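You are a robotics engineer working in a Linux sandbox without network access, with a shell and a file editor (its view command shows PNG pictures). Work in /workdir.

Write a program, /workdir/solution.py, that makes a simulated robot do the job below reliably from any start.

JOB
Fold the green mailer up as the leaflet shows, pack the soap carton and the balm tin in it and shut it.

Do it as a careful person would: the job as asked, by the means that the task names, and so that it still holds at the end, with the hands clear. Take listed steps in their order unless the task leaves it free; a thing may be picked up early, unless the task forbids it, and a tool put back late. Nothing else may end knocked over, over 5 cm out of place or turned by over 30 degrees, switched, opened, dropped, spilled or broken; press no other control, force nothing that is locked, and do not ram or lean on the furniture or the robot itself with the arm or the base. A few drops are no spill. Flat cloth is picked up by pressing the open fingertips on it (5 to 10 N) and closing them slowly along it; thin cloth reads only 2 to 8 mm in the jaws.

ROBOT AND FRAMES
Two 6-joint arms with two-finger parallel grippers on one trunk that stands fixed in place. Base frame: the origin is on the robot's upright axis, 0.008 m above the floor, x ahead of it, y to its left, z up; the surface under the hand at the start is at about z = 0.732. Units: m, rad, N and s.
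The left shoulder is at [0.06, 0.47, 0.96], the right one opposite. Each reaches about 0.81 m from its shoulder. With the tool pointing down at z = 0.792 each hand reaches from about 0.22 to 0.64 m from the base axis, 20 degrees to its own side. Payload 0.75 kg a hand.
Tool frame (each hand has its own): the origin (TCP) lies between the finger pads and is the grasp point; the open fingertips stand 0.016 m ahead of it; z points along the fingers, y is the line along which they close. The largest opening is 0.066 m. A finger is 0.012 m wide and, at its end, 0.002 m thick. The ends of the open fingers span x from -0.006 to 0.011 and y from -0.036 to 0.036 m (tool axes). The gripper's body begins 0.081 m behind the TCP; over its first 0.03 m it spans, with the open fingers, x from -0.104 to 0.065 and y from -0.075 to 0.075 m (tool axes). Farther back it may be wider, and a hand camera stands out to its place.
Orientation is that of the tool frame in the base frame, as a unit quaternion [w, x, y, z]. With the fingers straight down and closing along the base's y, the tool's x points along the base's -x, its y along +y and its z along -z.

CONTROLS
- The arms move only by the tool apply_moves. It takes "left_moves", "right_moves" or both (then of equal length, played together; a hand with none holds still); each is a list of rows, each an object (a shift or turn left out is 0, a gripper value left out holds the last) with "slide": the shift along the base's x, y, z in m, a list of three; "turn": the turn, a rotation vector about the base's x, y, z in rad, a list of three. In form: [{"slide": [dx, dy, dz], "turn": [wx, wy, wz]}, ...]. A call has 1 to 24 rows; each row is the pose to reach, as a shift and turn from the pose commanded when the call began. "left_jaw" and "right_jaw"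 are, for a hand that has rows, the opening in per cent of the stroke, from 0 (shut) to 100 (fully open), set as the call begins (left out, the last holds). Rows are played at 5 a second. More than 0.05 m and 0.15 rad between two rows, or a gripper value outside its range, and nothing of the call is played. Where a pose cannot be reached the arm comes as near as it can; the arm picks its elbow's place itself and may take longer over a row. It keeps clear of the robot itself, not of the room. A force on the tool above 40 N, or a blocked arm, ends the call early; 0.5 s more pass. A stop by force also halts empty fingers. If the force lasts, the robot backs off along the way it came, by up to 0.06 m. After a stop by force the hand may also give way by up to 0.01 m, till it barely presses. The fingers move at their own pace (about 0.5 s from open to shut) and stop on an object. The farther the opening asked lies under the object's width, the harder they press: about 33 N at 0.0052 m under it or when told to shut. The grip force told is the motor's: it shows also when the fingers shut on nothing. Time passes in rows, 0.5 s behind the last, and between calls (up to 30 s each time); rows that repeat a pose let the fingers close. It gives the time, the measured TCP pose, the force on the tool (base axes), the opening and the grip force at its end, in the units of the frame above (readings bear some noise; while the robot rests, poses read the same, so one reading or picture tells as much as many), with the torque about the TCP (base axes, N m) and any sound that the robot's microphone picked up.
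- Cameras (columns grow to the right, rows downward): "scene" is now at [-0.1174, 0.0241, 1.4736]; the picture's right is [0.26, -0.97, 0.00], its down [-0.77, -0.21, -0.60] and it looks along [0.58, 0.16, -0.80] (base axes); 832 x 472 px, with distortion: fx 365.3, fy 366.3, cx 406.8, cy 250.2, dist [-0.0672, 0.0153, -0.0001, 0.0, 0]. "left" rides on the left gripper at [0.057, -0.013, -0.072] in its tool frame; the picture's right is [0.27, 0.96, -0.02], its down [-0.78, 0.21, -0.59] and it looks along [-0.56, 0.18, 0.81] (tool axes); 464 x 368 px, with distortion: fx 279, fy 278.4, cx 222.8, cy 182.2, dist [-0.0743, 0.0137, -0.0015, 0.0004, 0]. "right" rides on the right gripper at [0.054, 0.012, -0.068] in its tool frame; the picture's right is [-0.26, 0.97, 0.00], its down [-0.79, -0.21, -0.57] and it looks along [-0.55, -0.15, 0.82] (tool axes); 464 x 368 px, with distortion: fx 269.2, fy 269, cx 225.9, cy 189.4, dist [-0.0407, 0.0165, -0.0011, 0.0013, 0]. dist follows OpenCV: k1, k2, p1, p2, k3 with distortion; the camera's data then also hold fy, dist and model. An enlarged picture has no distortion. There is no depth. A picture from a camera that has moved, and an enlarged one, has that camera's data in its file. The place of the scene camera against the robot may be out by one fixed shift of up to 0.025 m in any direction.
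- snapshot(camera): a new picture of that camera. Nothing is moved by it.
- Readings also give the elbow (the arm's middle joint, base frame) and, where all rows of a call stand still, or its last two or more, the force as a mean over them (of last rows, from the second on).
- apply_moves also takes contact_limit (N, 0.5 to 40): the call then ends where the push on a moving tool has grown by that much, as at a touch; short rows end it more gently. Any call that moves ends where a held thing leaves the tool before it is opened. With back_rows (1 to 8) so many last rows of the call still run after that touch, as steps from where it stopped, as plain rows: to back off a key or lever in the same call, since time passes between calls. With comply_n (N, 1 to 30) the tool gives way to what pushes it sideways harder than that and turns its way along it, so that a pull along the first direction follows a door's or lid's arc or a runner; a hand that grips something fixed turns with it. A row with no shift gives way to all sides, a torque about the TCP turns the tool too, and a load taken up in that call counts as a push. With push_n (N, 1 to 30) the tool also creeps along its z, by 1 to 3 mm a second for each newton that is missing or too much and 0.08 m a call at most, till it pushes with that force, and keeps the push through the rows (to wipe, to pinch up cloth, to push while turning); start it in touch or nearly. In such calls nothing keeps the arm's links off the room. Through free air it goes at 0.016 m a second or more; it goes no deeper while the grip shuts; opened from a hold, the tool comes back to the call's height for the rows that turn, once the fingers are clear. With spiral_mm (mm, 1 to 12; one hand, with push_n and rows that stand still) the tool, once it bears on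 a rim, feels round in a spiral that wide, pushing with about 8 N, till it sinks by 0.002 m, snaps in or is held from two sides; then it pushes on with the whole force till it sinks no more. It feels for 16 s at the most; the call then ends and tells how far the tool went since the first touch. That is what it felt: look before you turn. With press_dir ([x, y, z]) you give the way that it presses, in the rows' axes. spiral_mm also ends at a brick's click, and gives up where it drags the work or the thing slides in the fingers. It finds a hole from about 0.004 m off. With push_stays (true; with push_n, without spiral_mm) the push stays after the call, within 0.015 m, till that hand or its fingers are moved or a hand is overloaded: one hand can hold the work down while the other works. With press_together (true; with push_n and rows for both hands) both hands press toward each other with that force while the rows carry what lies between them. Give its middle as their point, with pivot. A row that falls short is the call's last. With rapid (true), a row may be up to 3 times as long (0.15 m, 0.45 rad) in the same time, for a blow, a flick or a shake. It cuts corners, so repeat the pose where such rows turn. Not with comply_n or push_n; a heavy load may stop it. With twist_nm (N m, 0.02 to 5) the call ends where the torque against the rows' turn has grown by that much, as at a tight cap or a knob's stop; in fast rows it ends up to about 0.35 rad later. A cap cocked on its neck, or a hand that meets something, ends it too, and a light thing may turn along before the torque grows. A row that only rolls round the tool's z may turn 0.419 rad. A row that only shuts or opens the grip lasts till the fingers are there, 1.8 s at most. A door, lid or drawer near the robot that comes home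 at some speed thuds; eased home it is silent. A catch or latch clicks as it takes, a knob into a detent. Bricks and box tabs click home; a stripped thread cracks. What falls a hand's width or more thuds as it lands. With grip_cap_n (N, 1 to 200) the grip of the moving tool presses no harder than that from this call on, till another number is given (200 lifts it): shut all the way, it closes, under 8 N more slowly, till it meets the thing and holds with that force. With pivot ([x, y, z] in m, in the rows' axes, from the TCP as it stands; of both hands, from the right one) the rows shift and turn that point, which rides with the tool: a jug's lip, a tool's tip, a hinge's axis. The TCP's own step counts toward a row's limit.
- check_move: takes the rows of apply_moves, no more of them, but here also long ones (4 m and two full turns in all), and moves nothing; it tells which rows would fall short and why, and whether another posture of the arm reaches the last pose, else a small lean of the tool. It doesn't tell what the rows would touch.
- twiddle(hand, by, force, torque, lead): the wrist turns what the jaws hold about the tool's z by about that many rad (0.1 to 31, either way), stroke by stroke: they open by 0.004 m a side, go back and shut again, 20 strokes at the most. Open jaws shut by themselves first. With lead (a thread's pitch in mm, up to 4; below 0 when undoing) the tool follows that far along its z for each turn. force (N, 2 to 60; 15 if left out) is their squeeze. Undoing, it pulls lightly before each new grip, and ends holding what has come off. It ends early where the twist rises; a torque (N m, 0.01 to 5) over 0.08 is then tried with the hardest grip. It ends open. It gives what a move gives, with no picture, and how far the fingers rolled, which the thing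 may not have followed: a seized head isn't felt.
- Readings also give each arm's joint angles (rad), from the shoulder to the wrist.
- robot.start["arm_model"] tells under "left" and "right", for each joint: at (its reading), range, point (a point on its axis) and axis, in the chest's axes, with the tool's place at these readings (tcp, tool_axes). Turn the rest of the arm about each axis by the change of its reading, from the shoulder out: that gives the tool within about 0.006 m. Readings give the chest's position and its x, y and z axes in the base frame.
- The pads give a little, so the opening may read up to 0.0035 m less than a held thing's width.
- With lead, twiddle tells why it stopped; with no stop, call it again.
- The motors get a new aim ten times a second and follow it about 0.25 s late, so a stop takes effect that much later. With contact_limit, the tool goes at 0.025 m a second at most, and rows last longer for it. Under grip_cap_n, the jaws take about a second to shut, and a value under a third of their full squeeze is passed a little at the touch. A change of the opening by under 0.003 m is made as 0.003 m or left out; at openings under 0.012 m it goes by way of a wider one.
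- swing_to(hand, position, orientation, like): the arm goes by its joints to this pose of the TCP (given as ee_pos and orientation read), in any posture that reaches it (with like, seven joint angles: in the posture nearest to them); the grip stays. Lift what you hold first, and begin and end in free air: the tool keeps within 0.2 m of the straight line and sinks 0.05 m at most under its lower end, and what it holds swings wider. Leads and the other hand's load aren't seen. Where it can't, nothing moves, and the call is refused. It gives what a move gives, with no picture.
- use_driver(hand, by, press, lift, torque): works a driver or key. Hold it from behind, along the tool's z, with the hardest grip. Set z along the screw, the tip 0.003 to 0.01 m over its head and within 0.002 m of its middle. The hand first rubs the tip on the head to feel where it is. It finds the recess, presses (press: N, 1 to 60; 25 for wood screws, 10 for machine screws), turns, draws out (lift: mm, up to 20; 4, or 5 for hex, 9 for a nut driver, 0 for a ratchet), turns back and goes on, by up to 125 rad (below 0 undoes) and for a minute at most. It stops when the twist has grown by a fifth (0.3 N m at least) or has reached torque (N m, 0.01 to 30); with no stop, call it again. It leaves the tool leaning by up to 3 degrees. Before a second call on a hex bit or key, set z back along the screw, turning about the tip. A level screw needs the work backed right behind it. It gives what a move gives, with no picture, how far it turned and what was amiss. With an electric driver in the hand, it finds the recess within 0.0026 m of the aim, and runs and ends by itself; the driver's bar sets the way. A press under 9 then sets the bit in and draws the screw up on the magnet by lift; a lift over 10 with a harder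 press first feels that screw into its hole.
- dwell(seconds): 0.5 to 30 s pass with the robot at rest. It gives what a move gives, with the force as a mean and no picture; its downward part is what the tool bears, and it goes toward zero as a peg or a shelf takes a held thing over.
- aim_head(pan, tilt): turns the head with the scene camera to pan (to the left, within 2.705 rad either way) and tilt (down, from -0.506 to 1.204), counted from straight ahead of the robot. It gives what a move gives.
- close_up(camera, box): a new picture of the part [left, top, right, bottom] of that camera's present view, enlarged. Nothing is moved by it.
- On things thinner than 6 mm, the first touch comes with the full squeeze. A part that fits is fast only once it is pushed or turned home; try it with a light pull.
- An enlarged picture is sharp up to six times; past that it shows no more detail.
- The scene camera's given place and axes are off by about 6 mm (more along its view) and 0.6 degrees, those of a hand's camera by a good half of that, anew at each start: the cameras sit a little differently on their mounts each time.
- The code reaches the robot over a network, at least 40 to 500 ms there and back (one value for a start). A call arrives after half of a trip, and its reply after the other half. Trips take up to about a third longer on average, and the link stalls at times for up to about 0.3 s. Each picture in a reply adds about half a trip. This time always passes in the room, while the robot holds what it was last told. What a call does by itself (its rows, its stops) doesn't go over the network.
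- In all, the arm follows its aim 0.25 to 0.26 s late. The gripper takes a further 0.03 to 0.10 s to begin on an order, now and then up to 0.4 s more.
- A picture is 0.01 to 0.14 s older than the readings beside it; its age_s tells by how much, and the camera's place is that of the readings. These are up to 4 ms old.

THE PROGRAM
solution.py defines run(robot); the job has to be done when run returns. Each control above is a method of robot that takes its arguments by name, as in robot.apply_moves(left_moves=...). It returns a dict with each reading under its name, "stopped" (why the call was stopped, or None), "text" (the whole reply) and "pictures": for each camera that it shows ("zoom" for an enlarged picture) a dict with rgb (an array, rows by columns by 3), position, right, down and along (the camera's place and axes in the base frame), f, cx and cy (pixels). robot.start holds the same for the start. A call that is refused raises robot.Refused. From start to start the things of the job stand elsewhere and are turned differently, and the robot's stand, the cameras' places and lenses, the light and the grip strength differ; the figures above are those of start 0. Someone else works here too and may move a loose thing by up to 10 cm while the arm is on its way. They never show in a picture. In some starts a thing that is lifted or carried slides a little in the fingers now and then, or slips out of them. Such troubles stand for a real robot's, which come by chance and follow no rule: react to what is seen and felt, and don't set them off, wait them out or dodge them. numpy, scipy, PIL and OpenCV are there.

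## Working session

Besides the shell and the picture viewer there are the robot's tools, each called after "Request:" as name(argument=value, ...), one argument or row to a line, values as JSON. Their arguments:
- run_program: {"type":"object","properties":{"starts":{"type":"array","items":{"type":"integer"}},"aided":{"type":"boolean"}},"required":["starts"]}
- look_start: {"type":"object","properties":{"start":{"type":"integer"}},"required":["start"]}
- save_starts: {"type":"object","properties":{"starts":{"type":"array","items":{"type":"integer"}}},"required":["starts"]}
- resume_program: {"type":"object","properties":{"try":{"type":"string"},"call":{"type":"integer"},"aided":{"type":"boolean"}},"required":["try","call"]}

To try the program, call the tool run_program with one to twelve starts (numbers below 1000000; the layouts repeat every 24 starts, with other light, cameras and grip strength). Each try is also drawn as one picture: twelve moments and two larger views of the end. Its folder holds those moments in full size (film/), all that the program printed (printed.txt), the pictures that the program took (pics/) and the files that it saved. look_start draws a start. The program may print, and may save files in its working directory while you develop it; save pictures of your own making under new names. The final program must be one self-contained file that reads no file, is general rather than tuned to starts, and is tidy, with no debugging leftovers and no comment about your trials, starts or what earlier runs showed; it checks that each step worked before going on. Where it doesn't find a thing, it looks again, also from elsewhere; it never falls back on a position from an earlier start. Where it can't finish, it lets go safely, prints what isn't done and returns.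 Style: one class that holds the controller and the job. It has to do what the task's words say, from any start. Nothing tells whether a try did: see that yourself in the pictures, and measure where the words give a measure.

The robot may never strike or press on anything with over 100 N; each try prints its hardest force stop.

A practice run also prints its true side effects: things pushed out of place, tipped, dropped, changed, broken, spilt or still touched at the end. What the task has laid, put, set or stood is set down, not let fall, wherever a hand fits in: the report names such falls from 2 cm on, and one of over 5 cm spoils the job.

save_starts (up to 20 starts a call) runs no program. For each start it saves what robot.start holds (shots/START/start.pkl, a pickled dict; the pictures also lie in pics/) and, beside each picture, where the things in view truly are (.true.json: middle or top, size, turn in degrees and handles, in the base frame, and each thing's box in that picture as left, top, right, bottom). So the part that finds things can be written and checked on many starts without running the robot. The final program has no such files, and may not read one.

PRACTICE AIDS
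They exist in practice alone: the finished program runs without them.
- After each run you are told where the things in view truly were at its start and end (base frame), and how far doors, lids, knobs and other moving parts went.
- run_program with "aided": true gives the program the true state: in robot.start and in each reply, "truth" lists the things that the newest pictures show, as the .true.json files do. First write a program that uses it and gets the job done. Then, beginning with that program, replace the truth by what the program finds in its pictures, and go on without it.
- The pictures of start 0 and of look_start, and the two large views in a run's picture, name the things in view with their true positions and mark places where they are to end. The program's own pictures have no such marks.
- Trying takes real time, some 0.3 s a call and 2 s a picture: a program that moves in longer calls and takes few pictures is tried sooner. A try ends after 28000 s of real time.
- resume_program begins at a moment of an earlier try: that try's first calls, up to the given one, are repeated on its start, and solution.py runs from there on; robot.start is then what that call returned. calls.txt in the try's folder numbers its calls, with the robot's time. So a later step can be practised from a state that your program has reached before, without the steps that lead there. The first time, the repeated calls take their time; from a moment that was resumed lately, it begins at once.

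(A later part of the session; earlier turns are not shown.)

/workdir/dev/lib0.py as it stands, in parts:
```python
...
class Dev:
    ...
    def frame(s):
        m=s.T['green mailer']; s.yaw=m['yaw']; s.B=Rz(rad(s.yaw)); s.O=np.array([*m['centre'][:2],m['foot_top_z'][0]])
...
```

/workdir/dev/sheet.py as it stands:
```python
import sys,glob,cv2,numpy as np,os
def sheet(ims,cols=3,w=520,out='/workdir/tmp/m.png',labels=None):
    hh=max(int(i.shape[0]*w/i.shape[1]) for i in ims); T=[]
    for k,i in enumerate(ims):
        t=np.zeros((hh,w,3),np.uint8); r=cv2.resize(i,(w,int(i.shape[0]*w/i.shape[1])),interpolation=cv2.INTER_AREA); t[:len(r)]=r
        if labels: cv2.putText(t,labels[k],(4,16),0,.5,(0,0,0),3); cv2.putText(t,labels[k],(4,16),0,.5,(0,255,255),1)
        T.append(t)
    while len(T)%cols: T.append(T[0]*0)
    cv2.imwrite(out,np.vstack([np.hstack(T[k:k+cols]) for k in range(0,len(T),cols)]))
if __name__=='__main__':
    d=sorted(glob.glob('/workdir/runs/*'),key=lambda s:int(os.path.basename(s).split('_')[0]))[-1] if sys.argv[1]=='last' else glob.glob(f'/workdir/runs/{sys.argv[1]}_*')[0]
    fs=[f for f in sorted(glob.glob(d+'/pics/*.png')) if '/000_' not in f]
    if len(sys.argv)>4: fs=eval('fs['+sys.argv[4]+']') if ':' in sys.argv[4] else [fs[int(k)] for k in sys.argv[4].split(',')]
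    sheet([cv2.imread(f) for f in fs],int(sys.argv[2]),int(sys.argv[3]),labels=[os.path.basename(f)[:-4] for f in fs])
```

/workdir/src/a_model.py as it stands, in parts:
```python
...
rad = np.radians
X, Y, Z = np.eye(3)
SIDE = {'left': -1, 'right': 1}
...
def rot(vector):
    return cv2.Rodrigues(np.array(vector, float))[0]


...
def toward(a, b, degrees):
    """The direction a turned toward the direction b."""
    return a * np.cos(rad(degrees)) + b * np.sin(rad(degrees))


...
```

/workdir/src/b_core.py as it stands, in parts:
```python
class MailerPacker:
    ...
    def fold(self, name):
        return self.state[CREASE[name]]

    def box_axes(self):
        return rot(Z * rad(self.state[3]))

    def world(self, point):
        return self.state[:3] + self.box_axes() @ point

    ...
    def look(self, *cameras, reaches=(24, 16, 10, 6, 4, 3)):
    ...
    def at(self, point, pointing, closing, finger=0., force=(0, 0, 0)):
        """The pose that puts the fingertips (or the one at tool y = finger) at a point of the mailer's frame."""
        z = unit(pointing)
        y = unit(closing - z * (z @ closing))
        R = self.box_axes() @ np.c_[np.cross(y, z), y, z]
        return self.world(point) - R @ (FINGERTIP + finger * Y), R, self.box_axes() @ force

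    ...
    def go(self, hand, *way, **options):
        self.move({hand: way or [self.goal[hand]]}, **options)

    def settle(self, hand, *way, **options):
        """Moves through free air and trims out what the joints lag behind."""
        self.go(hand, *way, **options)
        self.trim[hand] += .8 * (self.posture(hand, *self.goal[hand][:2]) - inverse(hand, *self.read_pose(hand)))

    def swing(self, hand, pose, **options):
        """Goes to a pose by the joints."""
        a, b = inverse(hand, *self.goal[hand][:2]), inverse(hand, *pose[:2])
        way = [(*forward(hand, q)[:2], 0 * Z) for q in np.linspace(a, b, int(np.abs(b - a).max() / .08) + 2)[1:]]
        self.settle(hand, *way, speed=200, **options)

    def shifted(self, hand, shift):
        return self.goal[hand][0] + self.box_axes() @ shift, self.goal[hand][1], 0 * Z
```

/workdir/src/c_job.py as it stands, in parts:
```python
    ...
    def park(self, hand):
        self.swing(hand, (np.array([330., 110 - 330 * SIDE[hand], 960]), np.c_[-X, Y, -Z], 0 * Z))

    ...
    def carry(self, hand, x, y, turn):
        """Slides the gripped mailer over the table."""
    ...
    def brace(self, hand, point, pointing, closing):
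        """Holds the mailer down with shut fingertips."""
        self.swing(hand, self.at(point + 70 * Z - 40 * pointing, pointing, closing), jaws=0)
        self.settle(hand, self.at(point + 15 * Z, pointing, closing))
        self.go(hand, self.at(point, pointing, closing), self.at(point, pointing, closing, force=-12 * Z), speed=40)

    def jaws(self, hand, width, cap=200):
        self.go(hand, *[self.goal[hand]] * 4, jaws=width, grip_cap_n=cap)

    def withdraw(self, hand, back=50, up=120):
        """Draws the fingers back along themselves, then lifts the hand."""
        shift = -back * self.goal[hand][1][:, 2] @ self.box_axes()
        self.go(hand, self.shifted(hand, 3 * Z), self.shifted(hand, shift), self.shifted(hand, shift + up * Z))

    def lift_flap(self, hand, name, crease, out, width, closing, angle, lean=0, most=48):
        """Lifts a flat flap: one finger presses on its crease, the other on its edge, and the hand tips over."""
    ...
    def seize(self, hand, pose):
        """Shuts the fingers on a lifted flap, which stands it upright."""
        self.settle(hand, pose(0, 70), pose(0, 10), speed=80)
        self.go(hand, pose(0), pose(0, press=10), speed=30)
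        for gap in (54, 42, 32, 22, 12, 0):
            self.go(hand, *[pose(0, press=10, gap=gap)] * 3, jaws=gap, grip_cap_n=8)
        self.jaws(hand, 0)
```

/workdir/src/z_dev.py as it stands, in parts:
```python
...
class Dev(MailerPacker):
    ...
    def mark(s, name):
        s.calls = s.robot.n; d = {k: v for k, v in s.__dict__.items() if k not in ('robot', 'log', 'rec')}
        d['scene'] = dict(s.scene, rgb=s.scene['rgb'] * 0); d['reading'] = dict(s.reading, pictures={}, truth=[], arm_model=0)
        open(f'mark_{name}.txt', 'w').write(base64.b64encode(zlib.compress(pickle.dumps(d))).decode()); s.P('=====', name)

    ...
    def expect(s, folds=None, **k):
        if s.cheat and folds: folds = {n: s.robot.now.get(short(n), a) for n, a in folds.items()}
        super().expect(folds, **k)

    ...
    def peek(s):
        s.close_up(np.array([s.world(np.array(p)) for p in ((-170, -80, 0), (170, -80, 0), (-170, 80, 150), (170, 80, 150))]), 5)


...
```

```bash
cd /workdir && cat src/c_job.py src/z_dev.py; for j in jobs/*.py; do echo "=== $j"; cat $j; done; cat dry.py lg sh.py
```

```text
    def margin(self, hand, pose):
        """How far the joints stay from their ends at this pose."""
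        q = inverse(hand, *pose[:2])
        return min((q - JOINT_LOW).min(), (JOINT_HIGH - q).min())

    def radial(self, hand, point):
        """The level direction, in the mailer's axes, from the hand's shoulder to a point."""
        return unit((point - self.local(SHOULDER[hand])) * [1, 1, 0])

    # The job

    def calibrate(self):
        if not self.seek_mailer(np.arange(-180, 180, 8)):
            raise RuntimeError('the mailer was not found')
        for hand in SIDE:
            self.fit_fingers(hand, self.robot.start['pictures'][hand])
            self.look(hand, reaches=(40, 30, 20, 12, 6, 3))
        for hand, s in SIDE.items():
            home = self.goal[hand]
            out = self.radial(hand, 60 * Y)
            span = (60 * Y - self.local(SHOULDER[hand])) @ out
            point = 60 * Y + out * (np.clip(span - 90, 300, 540) - span)
            for height, turn, lean in ((160, 0, 0), (140, 35, 25), (140, -35, -25)):
                ahead = rot(Z * rad(turn)) @ out
                across = np.cross(Z, ahead)
                self.swing(hand, self.at(point + height * Z, toward(toward(-Z, out, 10), across, lean), across), jaws=STROKE)
                self.look(hand, reaches=(40, 30, 20, 12, 6, 3))
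            self.park(hand)

    def park(self, hand):
        self.swing(hand, (np.array([330., 110 - 330 * SIDE[hand], 960]), np.c_[-X, Y, -Z], 0 * Z))

    def drag(self, hand, point, shift):
        out = self.radial(hand, point)
        for lean in range(0, 60, 10):
            axes = toward(-Z, out, lean), np.cross(Z, out)
            if self.margin(hand, self.at(point, *axes)) > .1:
                break
        self.swing(hand, self.at(point + 40 * Z, *axes), jaws=0)
        self.go(hand, self.at(point, *axes), self.at(point, *axes, force=-12 * Z), self.at(point + shift, *axes, force=-12 * Z),
                self.at(point + shift + 3 * Z, *axes), self.at(point + shift + 40 * Z, *axes), speed=50)
        self.state[:3] = self.world(shift)
        self.expect(shift=15)

    def carry(self, hand, x, y, turn):
        """Slides the gripped mailer over the table."""
        p, R, _ = self.goal[hand]
        p, R = self.local(p), self.box_axes().T @ R
        way = []
        for self.state[POSE] in np.linspace(self.state[POSE], [x, y, self.state[2], turn], 6):
            way.append((self.world(p), self.box_axes() @ R, 0 * Z))
        self.go(hand, *way, speed=60)
        self.expect(shift=10)

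    def brace(self, hand, point, pointing, closing):
        """Holds the mailer down with shut fingertips."""
        self.swing(hand, self.at(point + 70 * Z - 40 * pointing, pointing, closing), jaws=0)
        self.settle(hand, self.at(point + 15 * Z, pointing, closing))
        self.go(hand, self.at(point, pointing, closing), self.at(point, pointing, closing, force=-12 * Z), speed=40)

    def jaws(self, hand, width, cap=200):
        self.go(hand, *[self.goal[hand]] * 4, jaws=width, grip_cap_n=cap)

    def withdraw(self, hand, back=50, up=120):
        """Draws the fingers back along themselves, then lifts the hand."""
        shift = -back * self.goal[hand][1][:, 2] @ self.box_axes()
        self.go(hand, self.shifted(hand, 3 * Z), self.shifted(hand, shift), self.shifted(hand, shift + up * Z))

    def lift_flap(self, hand, name, crease, out, width, closing, angle, lean=0, most=48):
        """Lifts a flat flap: one finger presses on its crease, the other on its edge, and the hand tips over."""
        def pose(tilt, height=0, press=0, gap=STROKE):
            pointing = toward(toward(-Z, np.cross(Z, out), lean), out, tilt)
            return self.at(crease + out * place + (3 + height) * Z, pointing, closing, -gap / 2 * (closing @ out), -press * Z)
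        place = -3
        self.swing(hand, pose(0, 90), jaws=STROKE)
        for _ in range(8):
            self.look('scene', hand)
            rest = self.fold(name)
            place = max(-3, width * np.cos(rad(rest)) + 4 - STROKE)
            if rest > angle:
                return pose
            self.settle(hand, pose(-2, 70), pose(-2, 10), speed=80)
            self.go(hand, pose(-2), pose(-2, press=12), speed=30)
            gap = width * np.cos(rad(rest)) - place
            self.go(hand, *[pose(-2, press=12, gap=gap)] * 3, jaws=gap - 20, grip_cap_n=7)
            gap = self.opening(hand)
            self.go(hand, *[pose(tilt, press=12, gap=gap) for tilt in np.linspace(10, most, 4)])
            if rest > 15:
                self.robot.dwell(seconds=5)
            self.go(hand, *[pose(most, 8, gap=gap)] * 4, jaws=min(STROKE, gap + 20))
            self.go(hand, pose(most - 10, 40), pose(0, 70), jaws=STROKE)
            self.expect({name: .5 * (most + rest)}, spread=15, shift=6)
        raise RuntimeError(f'the {name} flap would not come up')

    def seize(self, hand, pose):
        """Shuts the fingers on a lifted flap, which stands it upright."""
        self.settle(hand, pose(0, 70), pose(0, 10), speed=80)
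        self.go(hand, pose(0), pose(0, press=10), speed=30)
        for gap in (54, 42, 32, 22, 12, 0):
            self.go(hand, *[pose(0, press=10, gap=gap)] * 3, jaws=gap, grip_cap_n=8)
        self.jaws(hand, 0)


import pickle, base64, zlib, traceback
SHORT = {'left': 'L', 'right': 'R', 'front': 'f', 'back': 'b', 'wall': '', 'ear': 'E', 'outer': 'o', 'inner': 'i', 'top': 't', 'lid': 'lid', 'wing': 'W', 'tuck': 'tuck', 'flap': ''}
short = lambda n: ''.join(SHORT[w] for w in n.replace('lid wing', 'wing').split())
KEEP = 'state cov goal command joints drift trim'.split()


class Spy:
    def __init__(s, robot):
        s.r = robot; s.n = 0; s.T = {}; s.now = {}; s.start = robot.start; s.Refused = robot.Refused; s.note(robot.start)

    def note(s, r):
        if r.get('truth'): s.now = {}
        for t in r.get('truth', []):
            s.T[t['name']] = t
            if 'now' in t and 'mailer' in t['name']: s.now[short(t['name'][13:])] = t['now']

    def __getattr__(s, name):
        def f(**k):
            r = getattr(s.r, name)(**k); s.n += 1; s.note(r); return r
        return f


class Dev(MailerPacker):
    verbose = True

    def __init__(s, robot):
        spy = Spy(robot); s.log = open('log.txt', 'w'); s.rec = []
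        if SAVED:
            s.__dict__.update(pickle.loads(zlib.decompress(base64.b64decode(SAVED)))); s.robot = spy; spy.n = s.calls
        else:
            super().__init__(spy)

    def P(s, *a): print(s.robot.n, *a, file=s.log, flush=True)

    def mark(s, name):
        s.calls = s.robot.n; d = {k: v for k, v in s.__dict__.items() if k not in ('robot', 'log', 'rec')}
        d['scene'] = dict(s.scene, rgb=s.scene['rgb'] * 0); d['reading'] = dict(s.reading, pictures={}, truth=[], arm_model=0)
        open(f'mark_{name}.txt', 'w').write(base64.b64encode(zlib.compress(pickle.dumps(d))).decode()); s.P('=====', name)

    def truth(s):
        m = s.robot.T.get('green mailer')
        if not m: return ''
        return 'M%d,%d,%d,t%d ' % (m['centre'][0] * 1000, m['centre'][1] * 1000, m['yaw'], m['tilt']) + ' '.join(f'{k}={v:.0f}' for k, v in sorted(s.robot.now.items()) if abs(v) >= 1)

    def move(s, ways, **k):
        try: super().move(ways, **k)
        finally:
            f = lambda v: ','.join('%d' % round(x) for x in v); t = ''
            for h in ways:
                p, R = s.true_pose(h); c, C, _ = s.goal[h]; a = s.local(p + R @ FINGERTIP)
                t += f"{h[0]} {f(a)} e{f(a - s.local(c + C @ FINGERTIP))} F{f(s.reading[h + '_contact_force'] @ s.box_axes())} w{s.opening(h):.0f} "
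            extra = [l[:110] for l in s.reading['text'].split('\n') if any(w in l for w in ('sound', 'stopped', 'short', 'heard', 'click', 'reach'))]
            if s.verbose or extra: s.P(t + s.truth(), *extra)

    cheat = False

    def expect(s, folds=None, **k):
        if s.cheat and folds: folds = {n: s.robot.now.get(short(n), a) for n, a in folds.items()}
        super().expect(folds, **k)

    def update(s, *a):
        s.fits = super().update(*a); return s.fits

    def fit_mailer(s, views, reaches):
        before = s.state.copy(), s.cov.copy(); ok = super().fit_mailer(views, reaches); frames = panel_frames(s.state[POSE], s.state[FOLDS])
        for i, (pic, place, _) in enumerate(views):
            eye, axes = place(s.state); im = pic['rgb'][..., ::-1].copy()
            for uv in project(pic, (rim_points(frames, eye)[0] - eye) @ axes): cv2.circle(im, tuple(np.int32(uv + .5)), 1, (0, 0, 255), -1)
            for uv in find_edges(pic, frames, eye, axes, 3)[1]: cv2.circle(im, tuple(np.int32(uv + .5)), 1, (255, 0, 0), -1)
            cv2.imwrite(f'fit_{s.robot.n:03d}_{i}.jpg', im)
            s.rec.append(dict(n=s.robot.n, pic=dict(pic, rgb=cv2.imencode('.jpg', pic['rgb'])[1]), eye=eye, axes=axes, before=before, after=s.state.copy(), now=dict(s.robot.now)))
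        sd = np.sqrt(np.diag(s.cov))
        s.P('  fit' if ok else '  NOFIT', f'{s.fits.sum()}/{len(s.fits)}', '%.0f,%.0f,%.0f,%.0f' % tuple(s.state[POSE]),
            ' '.join(f'{short(n)}={s.fold(n):.0f}' + ('?' if sd[i] > 3 else '') for n, i in CREASE.items() if abs(s.fold(n)) >= 1), '|', s.truth())
        return ok

    def peek(s):
        s.close_up(np.array([s.world(np.array(p)) for p in ((-170, -80, 0), (170, -80, 0), (-170, 80, 150), (170, 80, 150))]), 5)


def run(robot):
    np.set_printoptions(precision=2, suppress=True, linewidth=200)
    d = Dev(robot)
    try: job(d)
    except RuntimeError as e: d.P('ERR', e)
    except Exception: d.P(traceback.format_exc()[-700:])
    finally: pickle.dump(d.rec, open('rec.pkl', 'wb'))
=== jobs/j1.py
def job(d):
    d.verbose = False
    d.calibrate(); d.mark('cal'); d.verbose = True
    d.drag('left', np.array([0, 90, 3.]), d.local(np.array([275, 240, d.state[2]])))
    d.park('left'); d.look(); d.mark('drag')
    h = 'left'; hinge = np.array([0, 229.5, 0]); u = Y; w = 56.5
    A = lambda tilt, z=3, F=0, gap=66: d.at(hinge + u * (w + 4 - 66) + z * Z, toward(-Z, u, tilt), u, -gap / 2, -F * Z)
    d.swing(h, A(-1.5, 50), jaws=66); d.look(h)
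    d.settle(h, A(-1.5, 12), speed=50); d.look(h); d.mark('above')
    d.go(h, A(-1.5), A(-1.5, F=10), speed=30); d.look(h)
    d.go(h, A(-1.5, F=10, gap=60), jaws=40, grip_cap_n=6); g = d.opening(h); d.look(h)
    for t in (10, 25, 50): d.go(h, A(t, F=10, gap=g), speed=40)
    d.peek()
    for t in (25, 0): d.go(h, A(t, F=10, gap=g), speed=40)
    d.peek()
=== jobs/j2.py
def flip(d, h, hinge, u, w, sg, tilts, F=14, cap=7, speed=100, t0=-2):
    A = lambda tilt, z=3, F=0, gap=66: d.at(hinge + u * (w + 4 - 66) + z * Z, toward(-Z, u, tilt), u * sg, -sg * gap / 2, -F * Z)
    d.verbose = False
    d.swing(h, A(t0, 50), jaws=66); d.look(h)
    for t in tilts:
        d.verbose = False
        d.settle(h, A(t0, 40), A(t0, 10), speed=50)
        d.go(h, A(t0), A(t0, F=F), speed=30)
        d.verbose = True
        d.go(h, A(t0, F=F, gap=62), jaws=40, grip_cap_n=cap); g = d.opening(h); d.P('tilt', np.degrees(d.true_pose(h)[1][2, 1]) * sg)
        d.go(h, *[A(a, F=F, gap=g) for a in np.linspace(0, t, 5)[1:]], speed=speed)
        d.go(h, A(t, 12), A(t, 60), jaws=66); d.peek()
    d.go(h, A(0, 90))


def job(d):
    flip(d, 'left', 229.5 * Y, Y, 56.5, 1, (45, 45, 45)); d.mark('tuck')
    d.expect({'tuck': 40}); d.look()
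    flip(d, 'left', -163.1 * X, -X, 62.6, 1, (45, 45))
    d.expect({'left inner': 30}); d.look()
    flip(d, 'right', 163.1 * X, X, 62.6, -1, (45, 45))
=== jobs/j3.py
def job(d):
    h = 'left'; u = Y; sg = 1; hinge = 229.5 * Y
    d.expect({'tuck': 35}); d.look('scene', h)
    A = lambda tilt, z=3, F=0, gap=66: d.at(hinge - 3 * u + z * Z, toward(-Z, u, tilt), u * sg, -sg * gap / 2, -F * Z)
    d.settle(h, A(0, 40), A(0, 10), speed=50)
    d.go(h, A(0), A(0, F=10), speed=30)
    for k in range(4):
        for _ in range(8):
            g = max(0, d.opening(h) - 10)
            d.go(h, A(0, F=10, gap=g), A(0, F=10, gap=g), jaws=g, grip_cap_n=7)
            if d.opening(h) > g + 4 or g == 0: break
        g = d.opening(h)
        if g < 8: break
        d.go(h, *[A(a, F=10, gap=g) for a in (10, 20, 30, 40, 50)])
        d.robot.dwell(seconds=5); g = d.opening(h)
        d.go(h, *[A(a, F=5, gap=g + 25) for a in (50, 40, 30, 20, 10, 0)], jaws=min(66, g + 25))
    d.peek(); d.mark('grip')
=== jobs/j4.py
def job(d):
    h = 'left'
    d.expect({'tuck': 88})
    d.go(h, d.shifted(h, 0 * Z), jaws=0, grip_cap_n=200)
    d.go(h, d.shifted(h, 4 * Z))
    d.carry(h, 275, 240, -80); d.look()
    d.brace('right', np.array([108, -5, 3.]), toward(-X, -Z, 40), -Y); d.look(); d.mark('brace')
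    arc = lambda a: d.at(56.5 * Y + 1.5 * Z + 172 * toward(Y, Z, a), toward(-Z, Y, a * .35), Y)
    for a in (20, 45, 90, 120, 130, 138):
        now = d.fold('back'); d.go(h, *[arc(b) for b in np.linspace(now, a, 6)[1:]], speed=80); d.expect({'back': a, 'tuck': 90 - .65 * a}); 
        if a in (45, 120): d.peek()
    d.peek(); d.robot.dwell(seconds=8); d.mark('over')
    d.go(h, *[arc(b) for b in np.linspace(135, 80, 8)[1:]], speed=80)
    d.go(h, d.goal[h], d.goal[h], jaws=50); d.go(h, d.shifted(h, 70 * Z - 30 * Y))
    d.expect({'back': 80, 'tuck': 30, 'lid': 0}); d.look(); d.mark('back')
=== jobs/j5.py
def job(d):
    h = 'left'; d.cheat = not hasattr(d, 'dry')
    arc = lambda a: d.at(56.5 * Y + 1.5 * Z + 172 * toward(Y, Z, a), toward(-Z, Y, max(0, a - 40) * .5), Y)
    d.go(h, *[arc(b) for b in [*range(10, 131, 10), *range(135, 64, -10)]], speed=100)
    d.withdraw('right', 100, 50); d.carry(h, 360, 235, -95)
    d.jaws(h, 50); d.withdraw(h, 60, 10)
    d.expect({'back': 60, 'tuck': 25, 'lid': 10}); d.look()
    d.brace('right', np.array([148, 0, 3.]), toward(-X, -Z, 48), -Y)
    d.mark('far'); d.verbose = False
    pose = d.lift_flap(h, 'front', np.array([-22, -56.5, 0]), -Y, 63.5, Y, 28, most=40); d.verbose = True
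    d.mark('frontup')
    B = lambda y, z, F=0: d.at(np.array([-22, y, z]), -Z, Y, -33, F * toward(-Z, Y, 20))
    d.settle(h, B(-120, 70), B(-120, 14))
    d.go(h, B(-110, 14), B(-92, 32), speed=50); d.go(h, B(-58, 42), speed=50); d.go(h, B(-35, 44), B(-18, 38), speed=50); d.go(h, B(-16, 33, 10), speed=30)
    d.robot.dwell(seconds=8); d.peek()
    d.go(h, B(-18, 40), B(-70, 80), B(-90, 200)); d.expect({'front': 84}); d.look(); d.mark('front')
    C = lambda a, r, tilt, F=0: d.at(np.array([-10, 56.5, 1.5]) + r * toward(Y, Z, a) + 6 * toward(Y, Z, a - 90), toward(-Z, -Y, tilt), -X, 0, F * toward(-Z, -Y, 20))
    d.go(h, d.shifted(h, 70 * Z)); d.swing(h, C(68, 290, 0), jaws=0)
    d.go(h, C(60, 280, 0), C(52, 205, 5)); d.go(h, C(65, 185, 10), C(80, 170, 18), C(100, 160, 25)); d.peek()
    d.go(h, C(115, 150, 30), C(118, 100, 30), C(120, 52, 28)); d.go(h, C(135, 52, 15), speed=60); d.go(h, C(142, 52, 10, 10), speed=60)
    d.robot.dwell(seconds=8); d.peek()
    d.go(h, C(135, 52, 15), C(120, 60, 28), C(112, 150, 30), C(90, 190, 20), C(75, 270, 0)); d.go(h, d.shifted(h, -200 * X)); d.park(h)
    d.expect({'back': 84, 'lid': 10, 'tuck': 25}); d.look(); d.mark('walls')
=== jobs/none.py

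"kinematic dry run: python3 dry.py START"
import sys,json,os,itertools,pickle; sys.path.insert(0,'/workdir'); os.chdir('/workdir/tmp')
import solution as S; from solution import *
PARTS=np.array([((-25,20),(-75,75),(90,115)),((-108,-62),(-23,23),(115,160)),((45,65),(-22,22),(88,108)),((-62,25),(-35,35),(113,240)),((-25,27),(-60,60),(50,90)),((-12,15),(-40,40),(15,50))],float)
PARTS[:,2]=16-PARTS[:,2,::-1]
PP=[np.array(list(itertools.product(*[np.linspace(a,b,max(2,int((b-a)/8))) for a,b in B]))) for B in PARTS]; PTS=np.vstack(PP); BODY=np.vstack(PP[:4])
dist=lambda P,parts:min(np.linalg.norm(P-np.clip(P,B[:,0],B[:,1]),axis=1).min() for B in parts)
class Dry:
    Refused=KeyError
    def __init__(s,i):
        s.start=pickle.load(open(f'/workdir/shots/{i}/start.pkl','rb')); s.start['truth']=json.load(open(f'/workdir/shots/{i}/pics/000_scene.true.json'))['things']; s.moved=False; s.c={}
    def apply_moves(s,**k):
        d=s.d; s.moved=True; r=dict(d.reading)
        for h in SIDE:
            if h+'_moves' not in k: continue
            rows=k[h+'_moves']; p0=d.command[h][0]-1000*np.array(rows[-1]['slide']); R0=rot(rows[-1]['turn']).T@d.command[h][1]; w={}; q0=inverse(h,p0,R0); o=d.goal[OTHER[h]]
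            for row in rows:
                p,R=p0+1000*np.array(row['slide'])-7*Z,rot(row['turn'])@R0; q=inverse(h,p,R); P=BODY@R.T+p
                for j in range(6):
                    if not JOINT_LOW[j]<q[j]<JOINT_HIGH[j]: w[f'q{j}']=round(q[j],2)
                if abs(q-q0).max()>.5: w['jump']=1
                q0=q
                if np.any((P[:,0]<180)&(P[:,2]<843)): w['deck']=1
                if P[:,2].min()<d.state[2]+8: w['table']=round(P[:,2].min()-d.state[2])
                g=dist((PTS[::3]@R.T+p-o[0])@o[1],PARTS)
                if g<15: w['hands']=min(round(g),w.get('hands',99))
            if w: print(d.robot.n+1,h,{a:float(b) for a,b in w.items()},np.degrees(q).round())
            p,R,_=forward(h,d.posture(h,*d.goal[h][:2])); r[h+'_ee_pos']=p/1000; r[h+'_orientation']=np.roll(Rotation.from_matrix(R).as_quat(),1)
            if h+'_jaw' in k: r[h+'_gripper_width']=max(.002,k[h+'_jaw']*.00066)
        return r
    def __getattr__(s,n):
        return lambda **k:dict(s.d.reading,pictures=dict(s.start['pictures'],zoom=s.start['pictures']['scene']))
S.STIFFNESS*=1e6; r=Dry(int(sys.argv[1])); d=r.d=Dev(r); fit=d.fit_mailer
d.look=lambda *a,**k:True; d.require=lambda *a:None; d.dry=True; d.mark=lambda n:print(d.robot.n,"==",n)
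job(d); print('calls',d.robot.n)
#!/bin/bash
d=$(ls -d /workdir/runs/${2:-*}_* | sort | tail -1); cut -c1-${1:-190} $d/log.txt
"sh.py RUN|last PATTERN cols width [slice]"
import sys,glob,os,cv2; sys.path.insert(0,'/workdir/dev'); from sheet import sheet
d=sorted(glob.glob('/workdir/runs/'+('*' if sys.argv[1]=='last' else sys.argv[1]+'_*')))[-1]
fs=sorted(glob.glob(d+'/'+{'fit':'fit_*','zoom':'pics/*zoom*.png','pics':'pics/*.png','film':'film/*'}.get(sys.argv[2],sys.argv[2])))
if len(sys.argv)>5: fs=eval('fs['+sys.argv[5]+']') if ':' in sys.argv[5] else [fs[int(k)] for k in sys.argv[5].split(',')]
sheet([cv2.imread(f) for f in fs],int(sys.argv[3]),int(sys.argv[4]),labels=[os.path.basename(f)[:-4] for f in fs])
```

```bash
cd /workdir && ls runs | tail -8; ls runs/032*/ runs/032*/pics | head -60; ls dev tmp pics; cat shots/10/pics/000_scene.true.json | python3 -c "
import json,sys
d=json.load(sys.stdin)
for t in d['things']: print({k:v for k,v in t.items() if k not in ('box',)})
" | cut -c1-420
```

```text
025_start1
026_start10
027_start10
028_start10
029_start10
030_start10
031_start10
032_start10
runs/032_start10/:
calls.txt
film
film.png
fit_081_0.jpg
fit_087_0.jpg
fit_087_1.jpg
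fit_095_0.jpg
fit_095_1.jpg
fit_104_0.jpg
fit_104_1.jpg
fit_113_0.jpg
fit_127_0.jpg
log.txt
mark_far.txt
mark_front.txt
mark_frontup.txt
mark_walls.txt
pics
printed.txt
rec.pkl
solution.py

runs/032_start10/pics:
102_zoom.json
102_zoom.png
111_zoom.json
111_zoom.png
117_zoom.json
117_zoom.png
118_left.json
118_left.png
126_zoom.json
126_zoom.png
127_left.json
127_left.png
137_zoom.json
137_zoom.png
138_left.json
138_left.png
146_zoom.json
146_zoom.png
148_zoom.json
148_zoom.png
154_zoom.json
154_zoom.png
160_zoom.json
160_zoom.png
164_zoom.json
164_zoom.png
dev:
dry.py
e1.py
e2.py
e3.py
e4.py
e5.py
e6.py
e7.py
e8.py
flat.py
geo.py
lg
lib0.py
plot.py
sheet.py

pics:

tmp:
D.pkl
E.pkl
fing.py
fit2.py
fit3.py
fit_001_0.jpg
fit_002_0.jpg
fit_003_0.jpg
fitm.py
g.py
id.py
kp.py
lay.py
log.txt
m.png
mark_cal.txt
ortho.png
ortho.py
ortho2.py
pnp.py
rec.pkl
t1.py
top.py
v.py
{'name': 'green mailer', 'centre': [0.331, 0.165, 0.737], 'size': [0.186, 0.113, 0.003], 'yaw': -88.0, 'tilt': 0, 'foot_top_z': [0.735, 0.738]}
{'name': 'soap carton', 'centre': [0.331, -0.12, 0.755], 'size': [0.075, 0.048, 0.021], 'yaw': 168.0, 'tilt': 0, 'foot_top_z': [0.744, 0.765]}
{'name': 'green mailer inside', 'top': [0.335, 0.165, 0.738], 'size': [0.142, 0.086], 'yaw': -88.0}
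{'name': 'balm tin', 'centre': [0.357, -0.193, 0.754], 'size': [0.047, 0.047, 0.019], 'yaw': -92.0, 'tilt': 0, 'foot_top_z': [0.744, 0.763]}
{'name': 'order board', 'centre': [0.344, -0.174, 0.74], 'size': [0.113, 0.187, 0.009], 'yaw': -168.0, 'tilt': 0, 'foot_top_z': [0.735, 0.744]}
{'name': 'green mailer right inner wall', 'centre': [0.337, -0.029, 0.737], 'handles': [[0.337, -0.052, 0.737]], 'moves': 'turns', 'axis': [-1.0, -0.03, 0.0], 'pivot': [0.336, 0.002, 0.737], 'now': 0.0, 'shut_open': [90.0, 0.0]}
{'name': 'green mailer right wall top', 'centre': [0.336, 0.005, 0.737], 'moves': 'turns', 'axis': [-1.0, -0.03, 0.0], 'pivot': [0.335, 0.009, 0.737], 'now': 0.0, 'shut_open': [90.0, 0.0]}
{'name': 'green mailer left outer wall', 'centre': [0.327, 0.29, 0.737], 'moves': 'turns', 'axis': [1.0, 0.03, 0.0], 'pivot': [0.328, 0.258, 0.737], 'now': -0.0, 'shut_open': [90.0, 0.0]}
{'name': 'green mailer left back ear', 'centre': [0.414, 0.283, 0.737], 'handles': [[0.41, 0.302, 0.737]], 'moves': 'turns', 'axis': [1.0, 0.03, 0.0], 'pivot': [0.417, 0.258, 0.737], 'now': 0.0, 'shut_open': [90.0, 0.0]}
{'name': 'green mailer back wall', 'centre': [0.419, 0.168, 0.737], 'moves': 'turns', 'axis': [0.03, -1.0, 0.0], 'pivot': [0.387, 0.167, 0.737], 'now': -0.0, 'shut_open': [90.0, 0.0]}
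{'name': 'green mailer right outer wall', 'centre': [0.335, 0.04, 0.737], 'moves': 'turns', 'axis': [-1.0, -0.03, 0.0], 'pivot': [0.334, 0.072, 0.737], 'now': -0.0, 'shut_open': [90.0, 0.0]}
{'name': 'green mailer left wall top', 'centre': [0.326, 0.325, 0.737], 'moves': 'turns', 'axis': [1.0, 0.03, 0.0], 'pivot': [0.326, 0.321, 0.737], 'now': 0.0, 'shut_open': [90.0, 0.0]}
{'name': 'green mailer left front ear', 'centre': [0.241, 0.277, 0.737], 'handles': [[0.244, 0.297, 0.737]], 'moves': 'turns', 'axis': [1.0, 0.03, 0.0], 'pivot': [0.24, 0.252, 0.737], 'now': -0.0, 'shut_open': [90.0, 0.0]}
{'name': 'green mailer front wall', 'centre': [0.243, 0.163, 0.737], 'moves': 'turns', 'axis': [-0.03, 1.0, 0.0], 'pivot': [0.274, 0.163, 0.737], 'now': 0.0, 'shut_open': [90.0, 0.0]}
{'name': 'green mailer left inner wall', 'centre': [0.325, 0.359, 0.737], 'handles': [[0.324, 0.382, 0.737]], 'moves': 'turns', 'axis': [1.0, 0.03, 0.0], 'pivot': [0.326, 0.328, 0.737], 'now': 0.0, 'shut_open': [90.0, 0.0]}
{'name': 'green mailer right front ear', 'centre': [0.248, 0.048, 0.737], 'handles': [[0.252, 0.028, 0.737]], 'moves': 'turns', 'axis': [-1.0, -0.03, 0.0], 'pivot': [0.245, 0.073, 0.737], 'now': -0.0, 'shut_open': [90.0, 0.0]}
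```

View /workdir/start0/pics/000_scene.png

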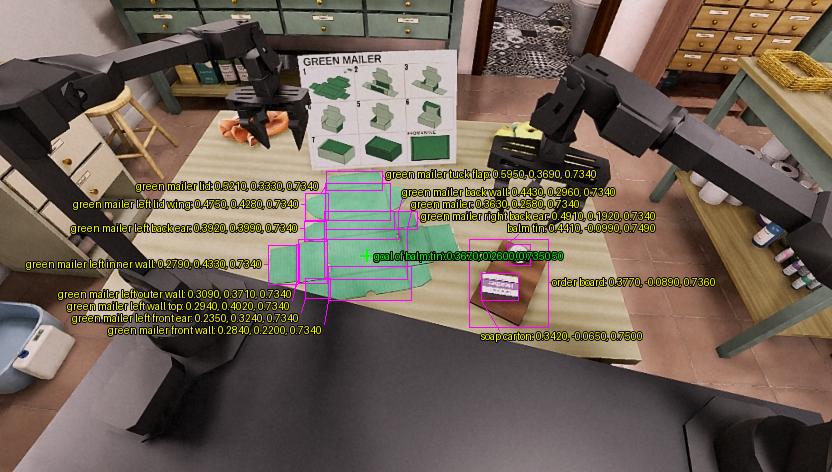

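```bash
cd /workdir && ./lg 200 032 | tail -50; python3 sh.py 032 zoom 3 520 -6:
```

```text
76 l -3,132,158 e-3,3,1 F-9,-7,2 w2 M282,233,-79,t0 b=54 lid=14 tuck=34
77 r 185,-6,114 e0,-1,-3 F-1,1,-7 w0 M282,232,-79,t0 b=54 lid=14 tuck=34
78 l 1,129,158 e1,0,1 F-6,-13,-2 w2 M363,232,-95,t0 b=55 lid=13 tuck=35
79 l 0,130,158 e0,1,1 F-6,-11,-1 w50 M364,232,-95,t0 b=51 lid=11 tuck=24
80 l 0,116,224 e0,0,-2 F1,2,-7 w50 M364,232,-95,t0 b=51 lid=11 tuck=24
81   fit 245/250 354,232,733,-95 b=49 lid=11 tuck=24 | M364,232,-95,t0 b=51 lid=11 tuck=24
82 r 175,0,103 e0,0,0 F10,-6,4 w0 M364,232,-95,t0 b=51 lid=11 tuck=24
83 r 149,0,18 e1,0,0 F9,-4,6 w0 M364,232,-95,t0 b=51 lid=11 tuck=24
84 r 146,2,7 e-2,2,4 F1,1,21 w0 M365,234,-95,t0 b=51 lid=11 tuck=24
84 ===== far
87   fit 222/290 356,232,733,-95 b=49 lid=11 tuck=24 | M365,234,-95,t0 b=51
95   fit 166/260 355,234,733,-94 f=16 b=49 lid=11 tuck=23 | M363,235,-94,t0 RfE=1 b=47 f=15
104   fit 199/279 355,235,733,-94 f=32 b=49 lid=11 tuck=24 | M363,235,-94,t0 RfE=1 b=47 f=31
104 ===== frontup
105 l -21,-87,15 e1,0,1 F2,2,4 w66 M363,235,-94,t0 RfE=1 b=47 f=31
106 l -21,-63,31 e1,-4,-1 F0,-5,-10 w66 M363,235,-94,t0 RfE=1 b=47 f=50
107 l -21,-29,41 e1,-4,-1 F-7,-12,3 w66 M369,234,-96,t0 RfE=1 b=47 f=79
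108 l -22,11,38 e0,-4,0 F-6,-13,4 w66 M382,231,-101,t0 RfE=1 b=47 f=112 lid=10
109 l -22,15,31 e0,-2,-2 F-4,-9,7 w66 M382,231,-101,t0 RfE=1 b=47 f=123 lid=10
112 l -21,-57,202 e1,0,2 F1,1,-8 w66 M383,231,-101,t0 RfE=1 b=47 f=72 lid=10 tuck=23
113   fit 132/183 375,230,733,-101 f=64 b=49 lid=12 tuck=23 | M383,231,-101,t0 RfE=1 b=47 f=72 lid=10 tuck=23
113 ===== front
114 l -15,-81,272 e1,-2,2 F1,1,-7 w66 M383,231,-101,t0 RfE=1 b=47 f=72 lid=10 tuck=23
115 l -11,165,269 e0,-1,4 F1,4,4 w0 M383,231,-101,t0 RfE=1 b=47 f=72 lid=10 tuck=23
116 l -9,188,163 e1,0,4 F5,17,4 w0 M383,231,-101,t0 RfE=1 b=31 f=72 lid=11 tuck=68
117 l -5,33,160 e5,-2,0 F7,16,2 w0 M383,231,-101,t0 RfE=1 b=68 f=72 lid=20 tuck=109
119 l -15,42,54 e-5,6,4 F-5,-7,5 w0 M375,233,-98,t0 RfE=1 b=26 f=72 lid=16 tuck=88
120 l -16,32,46 e-6,8,4 F3,16,1 w0 M372,234,-97,t0 RfE=1 b=36 f=72 lid=16 tuck=90
121 l -15,25,40 e-5,6,1 F3,15,6 w0 M372,234,-97,t0 RfE=1 b=29 f=72 lid=34 tuck=90
124 l -11,131,255 e-1,-1,-5 F1,0,-4 w0 M372,234,-97,t0 RfE=1 b=36 f=72 lid=20 tuck=56
125 l -211,132,260 e-1,-1,0 F1,-14,-6 w0 M372,234,-97,t0 RfE=1 b=36 f=72 lid=20 tuck=56
126 l -196,-88,212 e1,1,1 F0,10,3 w0 M372,234,-97,t0 RfE=1 b=36 f=72 lid=20
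127   fit 218/225 364,233,733,-97 f=64 b=36 lid=19 tuck=57 | M372,234,-97,t0 RfE=1 b=36 f=72 lid=20
127 ===== walls
```

View /workdir/tmp/m.png

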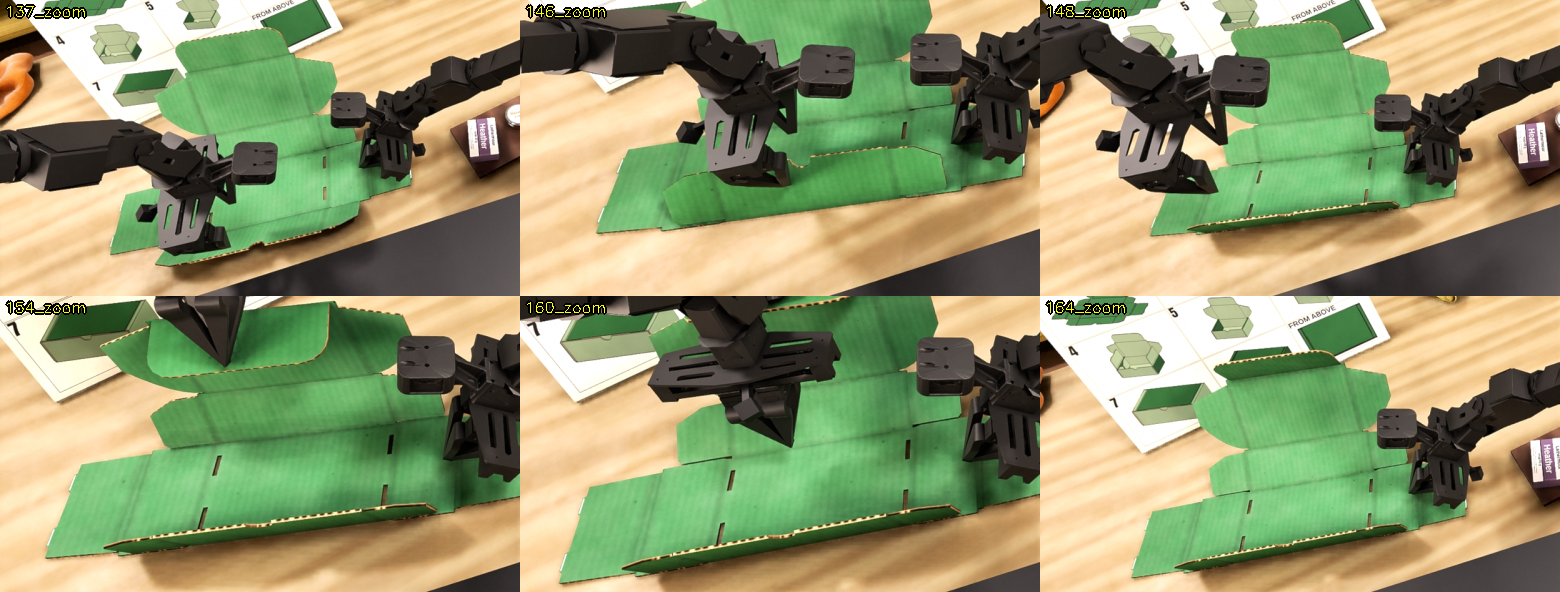

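```bash
cd /workdir && cat >> src/c_job.py <<'EOF'

    def wall_grip(self, hand, wall, angle, x, height=40, slope=55, back=0, press=0):
        """The pose that holds a wall's rim from the hand's own side, the wall standing at this angle."""
        s, out = SIDE[hand], OUTWARD[wall]
        up = toward(out, Z, angle)
        pointing = toward(-s * X, -up, slope)
        return self.at(56.5 * out + 1.5 * Z + s * x * X + height * up - back * pointing, pointing, s * np.cross(X, up), force=-press * Z)
EOF
sed -i "s/^OTHER = .*/&\nOUTWARD = {'front': -Y, 'back': Y}/" src/a_model.py
cat > jobs/j6.py <<'EOF'
def crease(d, h, wall, top, hold):
    a = max(d.fold(wall), 58)
    d.swing(h, d.wall_grip(h, wall, a, 112, back=70), jaws=50); d.look('scene', h)
    d.settle(h, d.wall_grip(h, wall, a, 112, back=35)); d.go(h, d.wall_grip(h, wall, a, 112), speed=60)
    d.jaws(h, 0); d.peek()
    if wall == 'back': d.withdraw('right', 80, 60)
    d.go(h, *[d.wall_grip(h, wall, b, 112, press=3) for b in np.linspace(a, top, 10)[1:]], speed=70)
    d.peek()
    for _ in range(hold): d.robot.dwell(seconds=15)
    d.go(h, *[d.wall_grip(h, wall, b, 112) for b in np.linspace(top, 85, 6)[1:]], speed=70)
    d.jaws(h, 50); d.withdraw(h, 70, 10)
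    d.expect({wall: 80}, shift=8); d.look()


def job(d):
    h = 'left'; d.cheat = not hasattr(d, 'dry')
    d.expect({'front': 72}); d.go(h, d.shifted(h, -170 * X))
    crease(d, h, 'back', 138, 1); d.mark('back')
    crease(d, h, 'front', 138, 4); d.mark('walls')
EOF
./mk j6 032 front && python3 dry.py 10
```

```text
032_start10 call 113
121 left {'q5': -3.12, 'jump': 1.0} [   1.   34.  139. -118.   51. -125.]
124 left {'q5': -3.08, 'jump': 1.0} [ -4.  36.  99. -38.  58. 120.]
126 == back
128 left {'q5': 3.04} [  7.  11. 146. -67.  40. 174.]
129 left {'q5': -3.09, 'jump': 1.0} [   2.   18.  144.  -78.   36. -177.]
130 left {'q5': -3.09} [   2.   18.  144.  -78.   36. -177.]
132 left {'q5': 3.01, 'jump': 1.0} [ -5.  50.  89. -27.  89.  93.]
140 == walls
calls 140
```

```bash
cd /workdir && cat > jobs/j6.py <<'EOF'
def crease(d, h, wall, top, hold):
    a = max(d.fold(wall), 55)
    d.swing(h, d.wall_grip(h, wall, a, 112, back=70), jaws=50); d.look('scene', h)
    d.settle(h, d.wall_grip(h, wall, a, 112, back=35)); d.go(h, d.wall_grip(h, wall, a, 112), speed=60)
    d.jaws(h, 0); d.peek()
    d.go(h, *[d.wall_grip(h, wall, b, 112, press=3) for b in np.linspace(a, top, 10)[1:]], speed=70)
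    d.peek()
    for _ in range(hold): d.robot.dwell(seconds=15)
    d.go(h, *[d.wall_grip(h, wall, b, 112) for b in np.linspace(top, 85, 6)[1:]], speed=70)
    d.jaws(h, 50); d.withdraw(h, 70, 10)
    d.expect({wall: 80}, shift=8); d.look()


def job(d):
    h = 'right'; d.cheat = not hasattr(d, 'dry')
    d.expect({'front': 72}); d.park('left'); d.withdraw(h, 60, 60)
    crease(d, h, 'back', 138, 1); d.mark('back')
    crease(d, h, 'front', 138, 4); d.mark('walls')
EOF
./mk j6 032 front && python3 dry.py 10
```

```text
032_start10 call 113
117 right {'q1': 1.35} [ 39.  77.  13.  48.  80. -36.]
118 right {'q1': 1.4} [ 42.  80.  11.  48.  77. -35.]
119 right {'q1': 1.44} [ 44.  83.  11.  49.  74. -35.]
120 right {'q1': 1.44} [ 44.  83.  11.  49.  74. -35.]
122 right {'q1': 1.22} [ 71.  59.  69. -87.  31.  46.]
127 == back
129 right {'deck': 1.0} [ 73.  44.  79. -32.  21.  13.]
130 right {'deck': 1.0} [ 73.  51.  72. -30.  21.  10.]
133 right {'q1': 1.35} [ 50.  77.  29.  61.  68. -37.]
139 right {'q1': 1.23} [ 68.  50.  70.   6.  23. -20.]
141 == walls
calls 141
```

```bash
cd /workdir && cat > tmp/lay2.py <<'EOF'
import json,numpy as np,glob
for i in range(24):
    try: T={t['name']:t for t in json.load(open(f'shots/{i}/pics/000_scene.true.json'))['things']}
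    except: continue
    m=T['green mailer']; c=np.array(m['centre'][:2])*1000; a=np.radians(m['yaw']); X=np.array([np.cos(a),np.sin(a)]); Y=np.array([-X[1],X[0]])
    L=np.array([60,470]); R=np.array([60,-470]); n=np.linalg.norm
    tk=c+258*Y; fr=c-86*Y-22*X; li=c-193*X
    b=T.get('order board'); 
    if b:
        bc=np.array(b['centre'][:2])*1000; ba=np.radians(b['yaw']); u=np.array([np.cos(ba),np.sin(ba)]); v=np.array([-u[1],u[0]]); cs=np.array([bc+s*u*b['size'][0]*500+t*v*b['size'][1]*500 for s in(-1,1) for t in(-1,1)]); e=cs[cs[:,1].argmax()]
    print(i,c.round(),'psi',m['yaw']+90,'tuck L%.0f R%.0f x%.0f'%(n(tk-L),n(tk-R),tk[0]),'| front L%.0f R%.0f railx %.0f'%(n(fr-L),n(fr-R),fr[0]-75*abs(Y[0])-25*abs(X[0])),'| linner L%.0f railx %.0f'%(n(li-L),li[0]-75*abs(X[0])-25*abs(Y[0])),'board',e.round())
EOF
python3 tmp/lay2.py; cat tmp/top.py | head -30
```

```text
0 [363. 258.] psi 26.0 tuck L544 R997 x595 | front L316 R742 railx 198 | linner L222 railx 223 board [294.  -7.]
1 [377.  41.] psi -44.0 tuck L789 R602 x563 | front L445 R646 railx 259 | linner L536 railx 441 board [ 398. -208.]
2 [323. 132.] psi 29.0 tuck L533 R876 x549 | front L402 R606 railx 159 | linner L239 railx 171 board [261. -76.]
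3 [297. 154.] psi 13.0 tuck L552 R839 x548 | front L347 R643 railx 130 | linner L232 railx 212 board [261. -76.]
4 [341. 190.] psi -20.0 tuck L640 R775 x583 | front L310 R740 railx 189 | linner L361 railx 358 board [261. -76.]
5 [331.  -8.] psi -28.0 tuck L780 R604 x559 | front L466 R561 railx 187 | linner L475 railx 364 board [ 189. -250.]
6 [312. 223.] psi 1.0 tuck L565 R864 x570 | front L281 R732 railx 150 | linner L254 railx 282 board [437. -21.]
7 [459. 203.] psi 29.0 tuck L641 R1013 x685 | front L426 R722 railx 295 | linner L321 railx 307 board [437. -21.]
8 [295. 204.] psi 41.0 tuck L440 R946 x490 | front L343 R653 railx 143 | linner L162 railx 100 board [ 388. -100.]
9 [271. 209.] psi 15.0 tuck L500 R876 x520 | front L289 R689 railx 103 | linner L177 railx 177 board [348. -27.]
10 [331. 165.] psi 2.0 tuck L606 R833 x589 | front L340 R679 railx 168 | linner L287 railx 297 board [380. -71.]
11 [275.  33.] psi -4.0 tuck L656 R677 x532 | front L429 R547 railx 114 | linner L335 railx 258 board [380. -71.]
12 [358. 235.] psi -11.0 tuck L620 R857 x611 | front L294 R774 railx 199 | linner L338 railx 356 board [413. -85.]
13 [251. 177.] psi -10.0 tuck L559 R749 x505 | front L279 R692 railx 92 | linner L247 railx 247 board [429. -20.]
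import sys,json; sys.path.insert(0,'/workdir/dev')
from lib0 import *
from sheet import sheet
ims=[]
for i in range(14):
    s=pickle.load(open(f'/workdir/shots/{i}/start.pkl','rb')); p=s['pictures']['scene']
    k=330; Y,X=np.meshgrid(np.arange(.65,-.55,-1/k),np.arange(.9,.1,-1/k))
    uv=proj(p,np.stack([X,Y,X*0+.735],-1)).astype(np.float32)
    im=cv2.remap(p['rgb'][...,::-1].copy(),uv[...,0],uv[...,1],cv2.INTER_LINEAR)
    f=lambda x,y:(int((.65-y)*k),int((.9-x)*k))
    for y in(.47,-.47): cv2.circle(im,f(.06,y),int(.596*k),(0,0,255),1)
    for x in(.2,.3,.4,.5,.6):
        for y in(-.2,-.1,0,.1,.2,.3,.4): cv2.circle(im,f(x,y),1+(y==0),(255,0,0),-1)
    ims.append(im)
sheet(ims,4,396,labels=[str(i) for i in range(14)])
```

```bash
cd /workdir && cat >> src/c_job.py <<'EOF'

    def turned(self, hand, point, axis, degrees, press=0):
        """The way on which the hand turns about an axis through a point of the mailer's frame."""
        p, R, _ = self.goal[hand]
        point, axis = self.world(point), self.box_axes() @ axis
        turns = [rot(axis * rad(angle)) for angle in np.linspace(0, degrees, int(abs(degrees) / 10) + 2)[1:]]
        return [(point + turn @ (p - point), turn @ R, -press * Z) for turn in turns]
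EOF
cat > jobs/j6.py <<'EOF'
def job(d):
    h = 'left'; d.cheat = not hasattr(d, 'dry')
    d.expect({'tuck': 88})
    d.go(h, d.shifted(h, 2 * Z), jaws=0, grip_cap_n=200)
    d.go(h, *d.turned(h, 229.5 * Y, X, 30))
    d.carry(h, 355, 235, -92)
    d.go(h, *d.turned(h, 229.5 * Y, X, -10)); d.go(h, *[d.shifted(h, 12 * Z)] * 3, jaws=60); d.withdraw(h, 10, 80)
    d.expect({'tuck': 65})
    d.verbose = False
    pose = d.lift_flap(h, 'front', np.array([-22, -56.5, 0]), -Y, 63.5, Y, 42); d.verbose = True
    d.seize(h, pose); d.mark('seized')
    d.go(h, d.shifted(h, 2 * Z))
    d.go(h, *d.turned(h, -56.5 * Y + 1.5 * Z, X, -48, 4)); d.peek(); d.robot.dwell(seconds=15); d.peek()
    d.go(h, *d.turned(h, -56.5 * Y + 1.5 * Z, X, 48))
    d.carry(h, 320, 235, -90)
    d.jaws(h, 40); d.withdraw(h, 10, 80); d.expect({'front': 82}); d.mark('front')
    G = lambda a, r=0: d.at(229.5 * Y + (3 + r) * toward(Y, Z, a) + 1.5 * Z, -toward(Y, Z, a), Y)
    d.swing(h, G(95, 90), jaws=66); d.look('scene', h)
    d.settle(h, G(90, 70)); d.go(h, G(90, 2), speed=60); d.jaws(h, 0); d.mark('regrip')
    d.go(h, *d.turned(h, 229.5 * Y, X, 20)); d.carry(h, 350, 235, -92); d.expect({'tuck': 110}); d.look()
    d.brace('right', np.array([108, -5, 3.]), toward(-X, -Z, 40), -Y); d.mark('brace')
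    arc = lambda a: d.at(56.5 * Y + 1.5 * Z + (173 - a * .02) * toward(Y, Z, a) + 3 * Z, toward(-Z, Y, 20 + max(0, a - 100) * .4), Y)
    d.go(h, *[arc(b) for b in range(5, 131, 5)], speed=100); d.peek()
    d.go(h, arc(135), arc(140)); d.go(h, arc(145), arc(150)); d.peek(); d.robot.dwell(seconds=15); d.mark('over')
    d.go(h, *[arc(b) for b in range(145, 89, -5)], speed=100)
    d.jaws(h, 50); d.withdraw(h, 70, 10); d.park(h)
    d.expect({'back': 80, 'tuck': 25, 'lid': 10}); d.look(); d.mark('walls')
EOF
./mk j6 028 grip && python3 dry.py 10
```

```text
028_start10 call 65
101 == seized
103 left {'table': -1.0} [-30.  51.  89. -17.  82.  71.]
110 == front
114 == regrip
120 == brace
125 left {'deck': 1.0} [-77.   9. 144.  76.  38. -50.]
127 == over
131 == walls
calls 131
```

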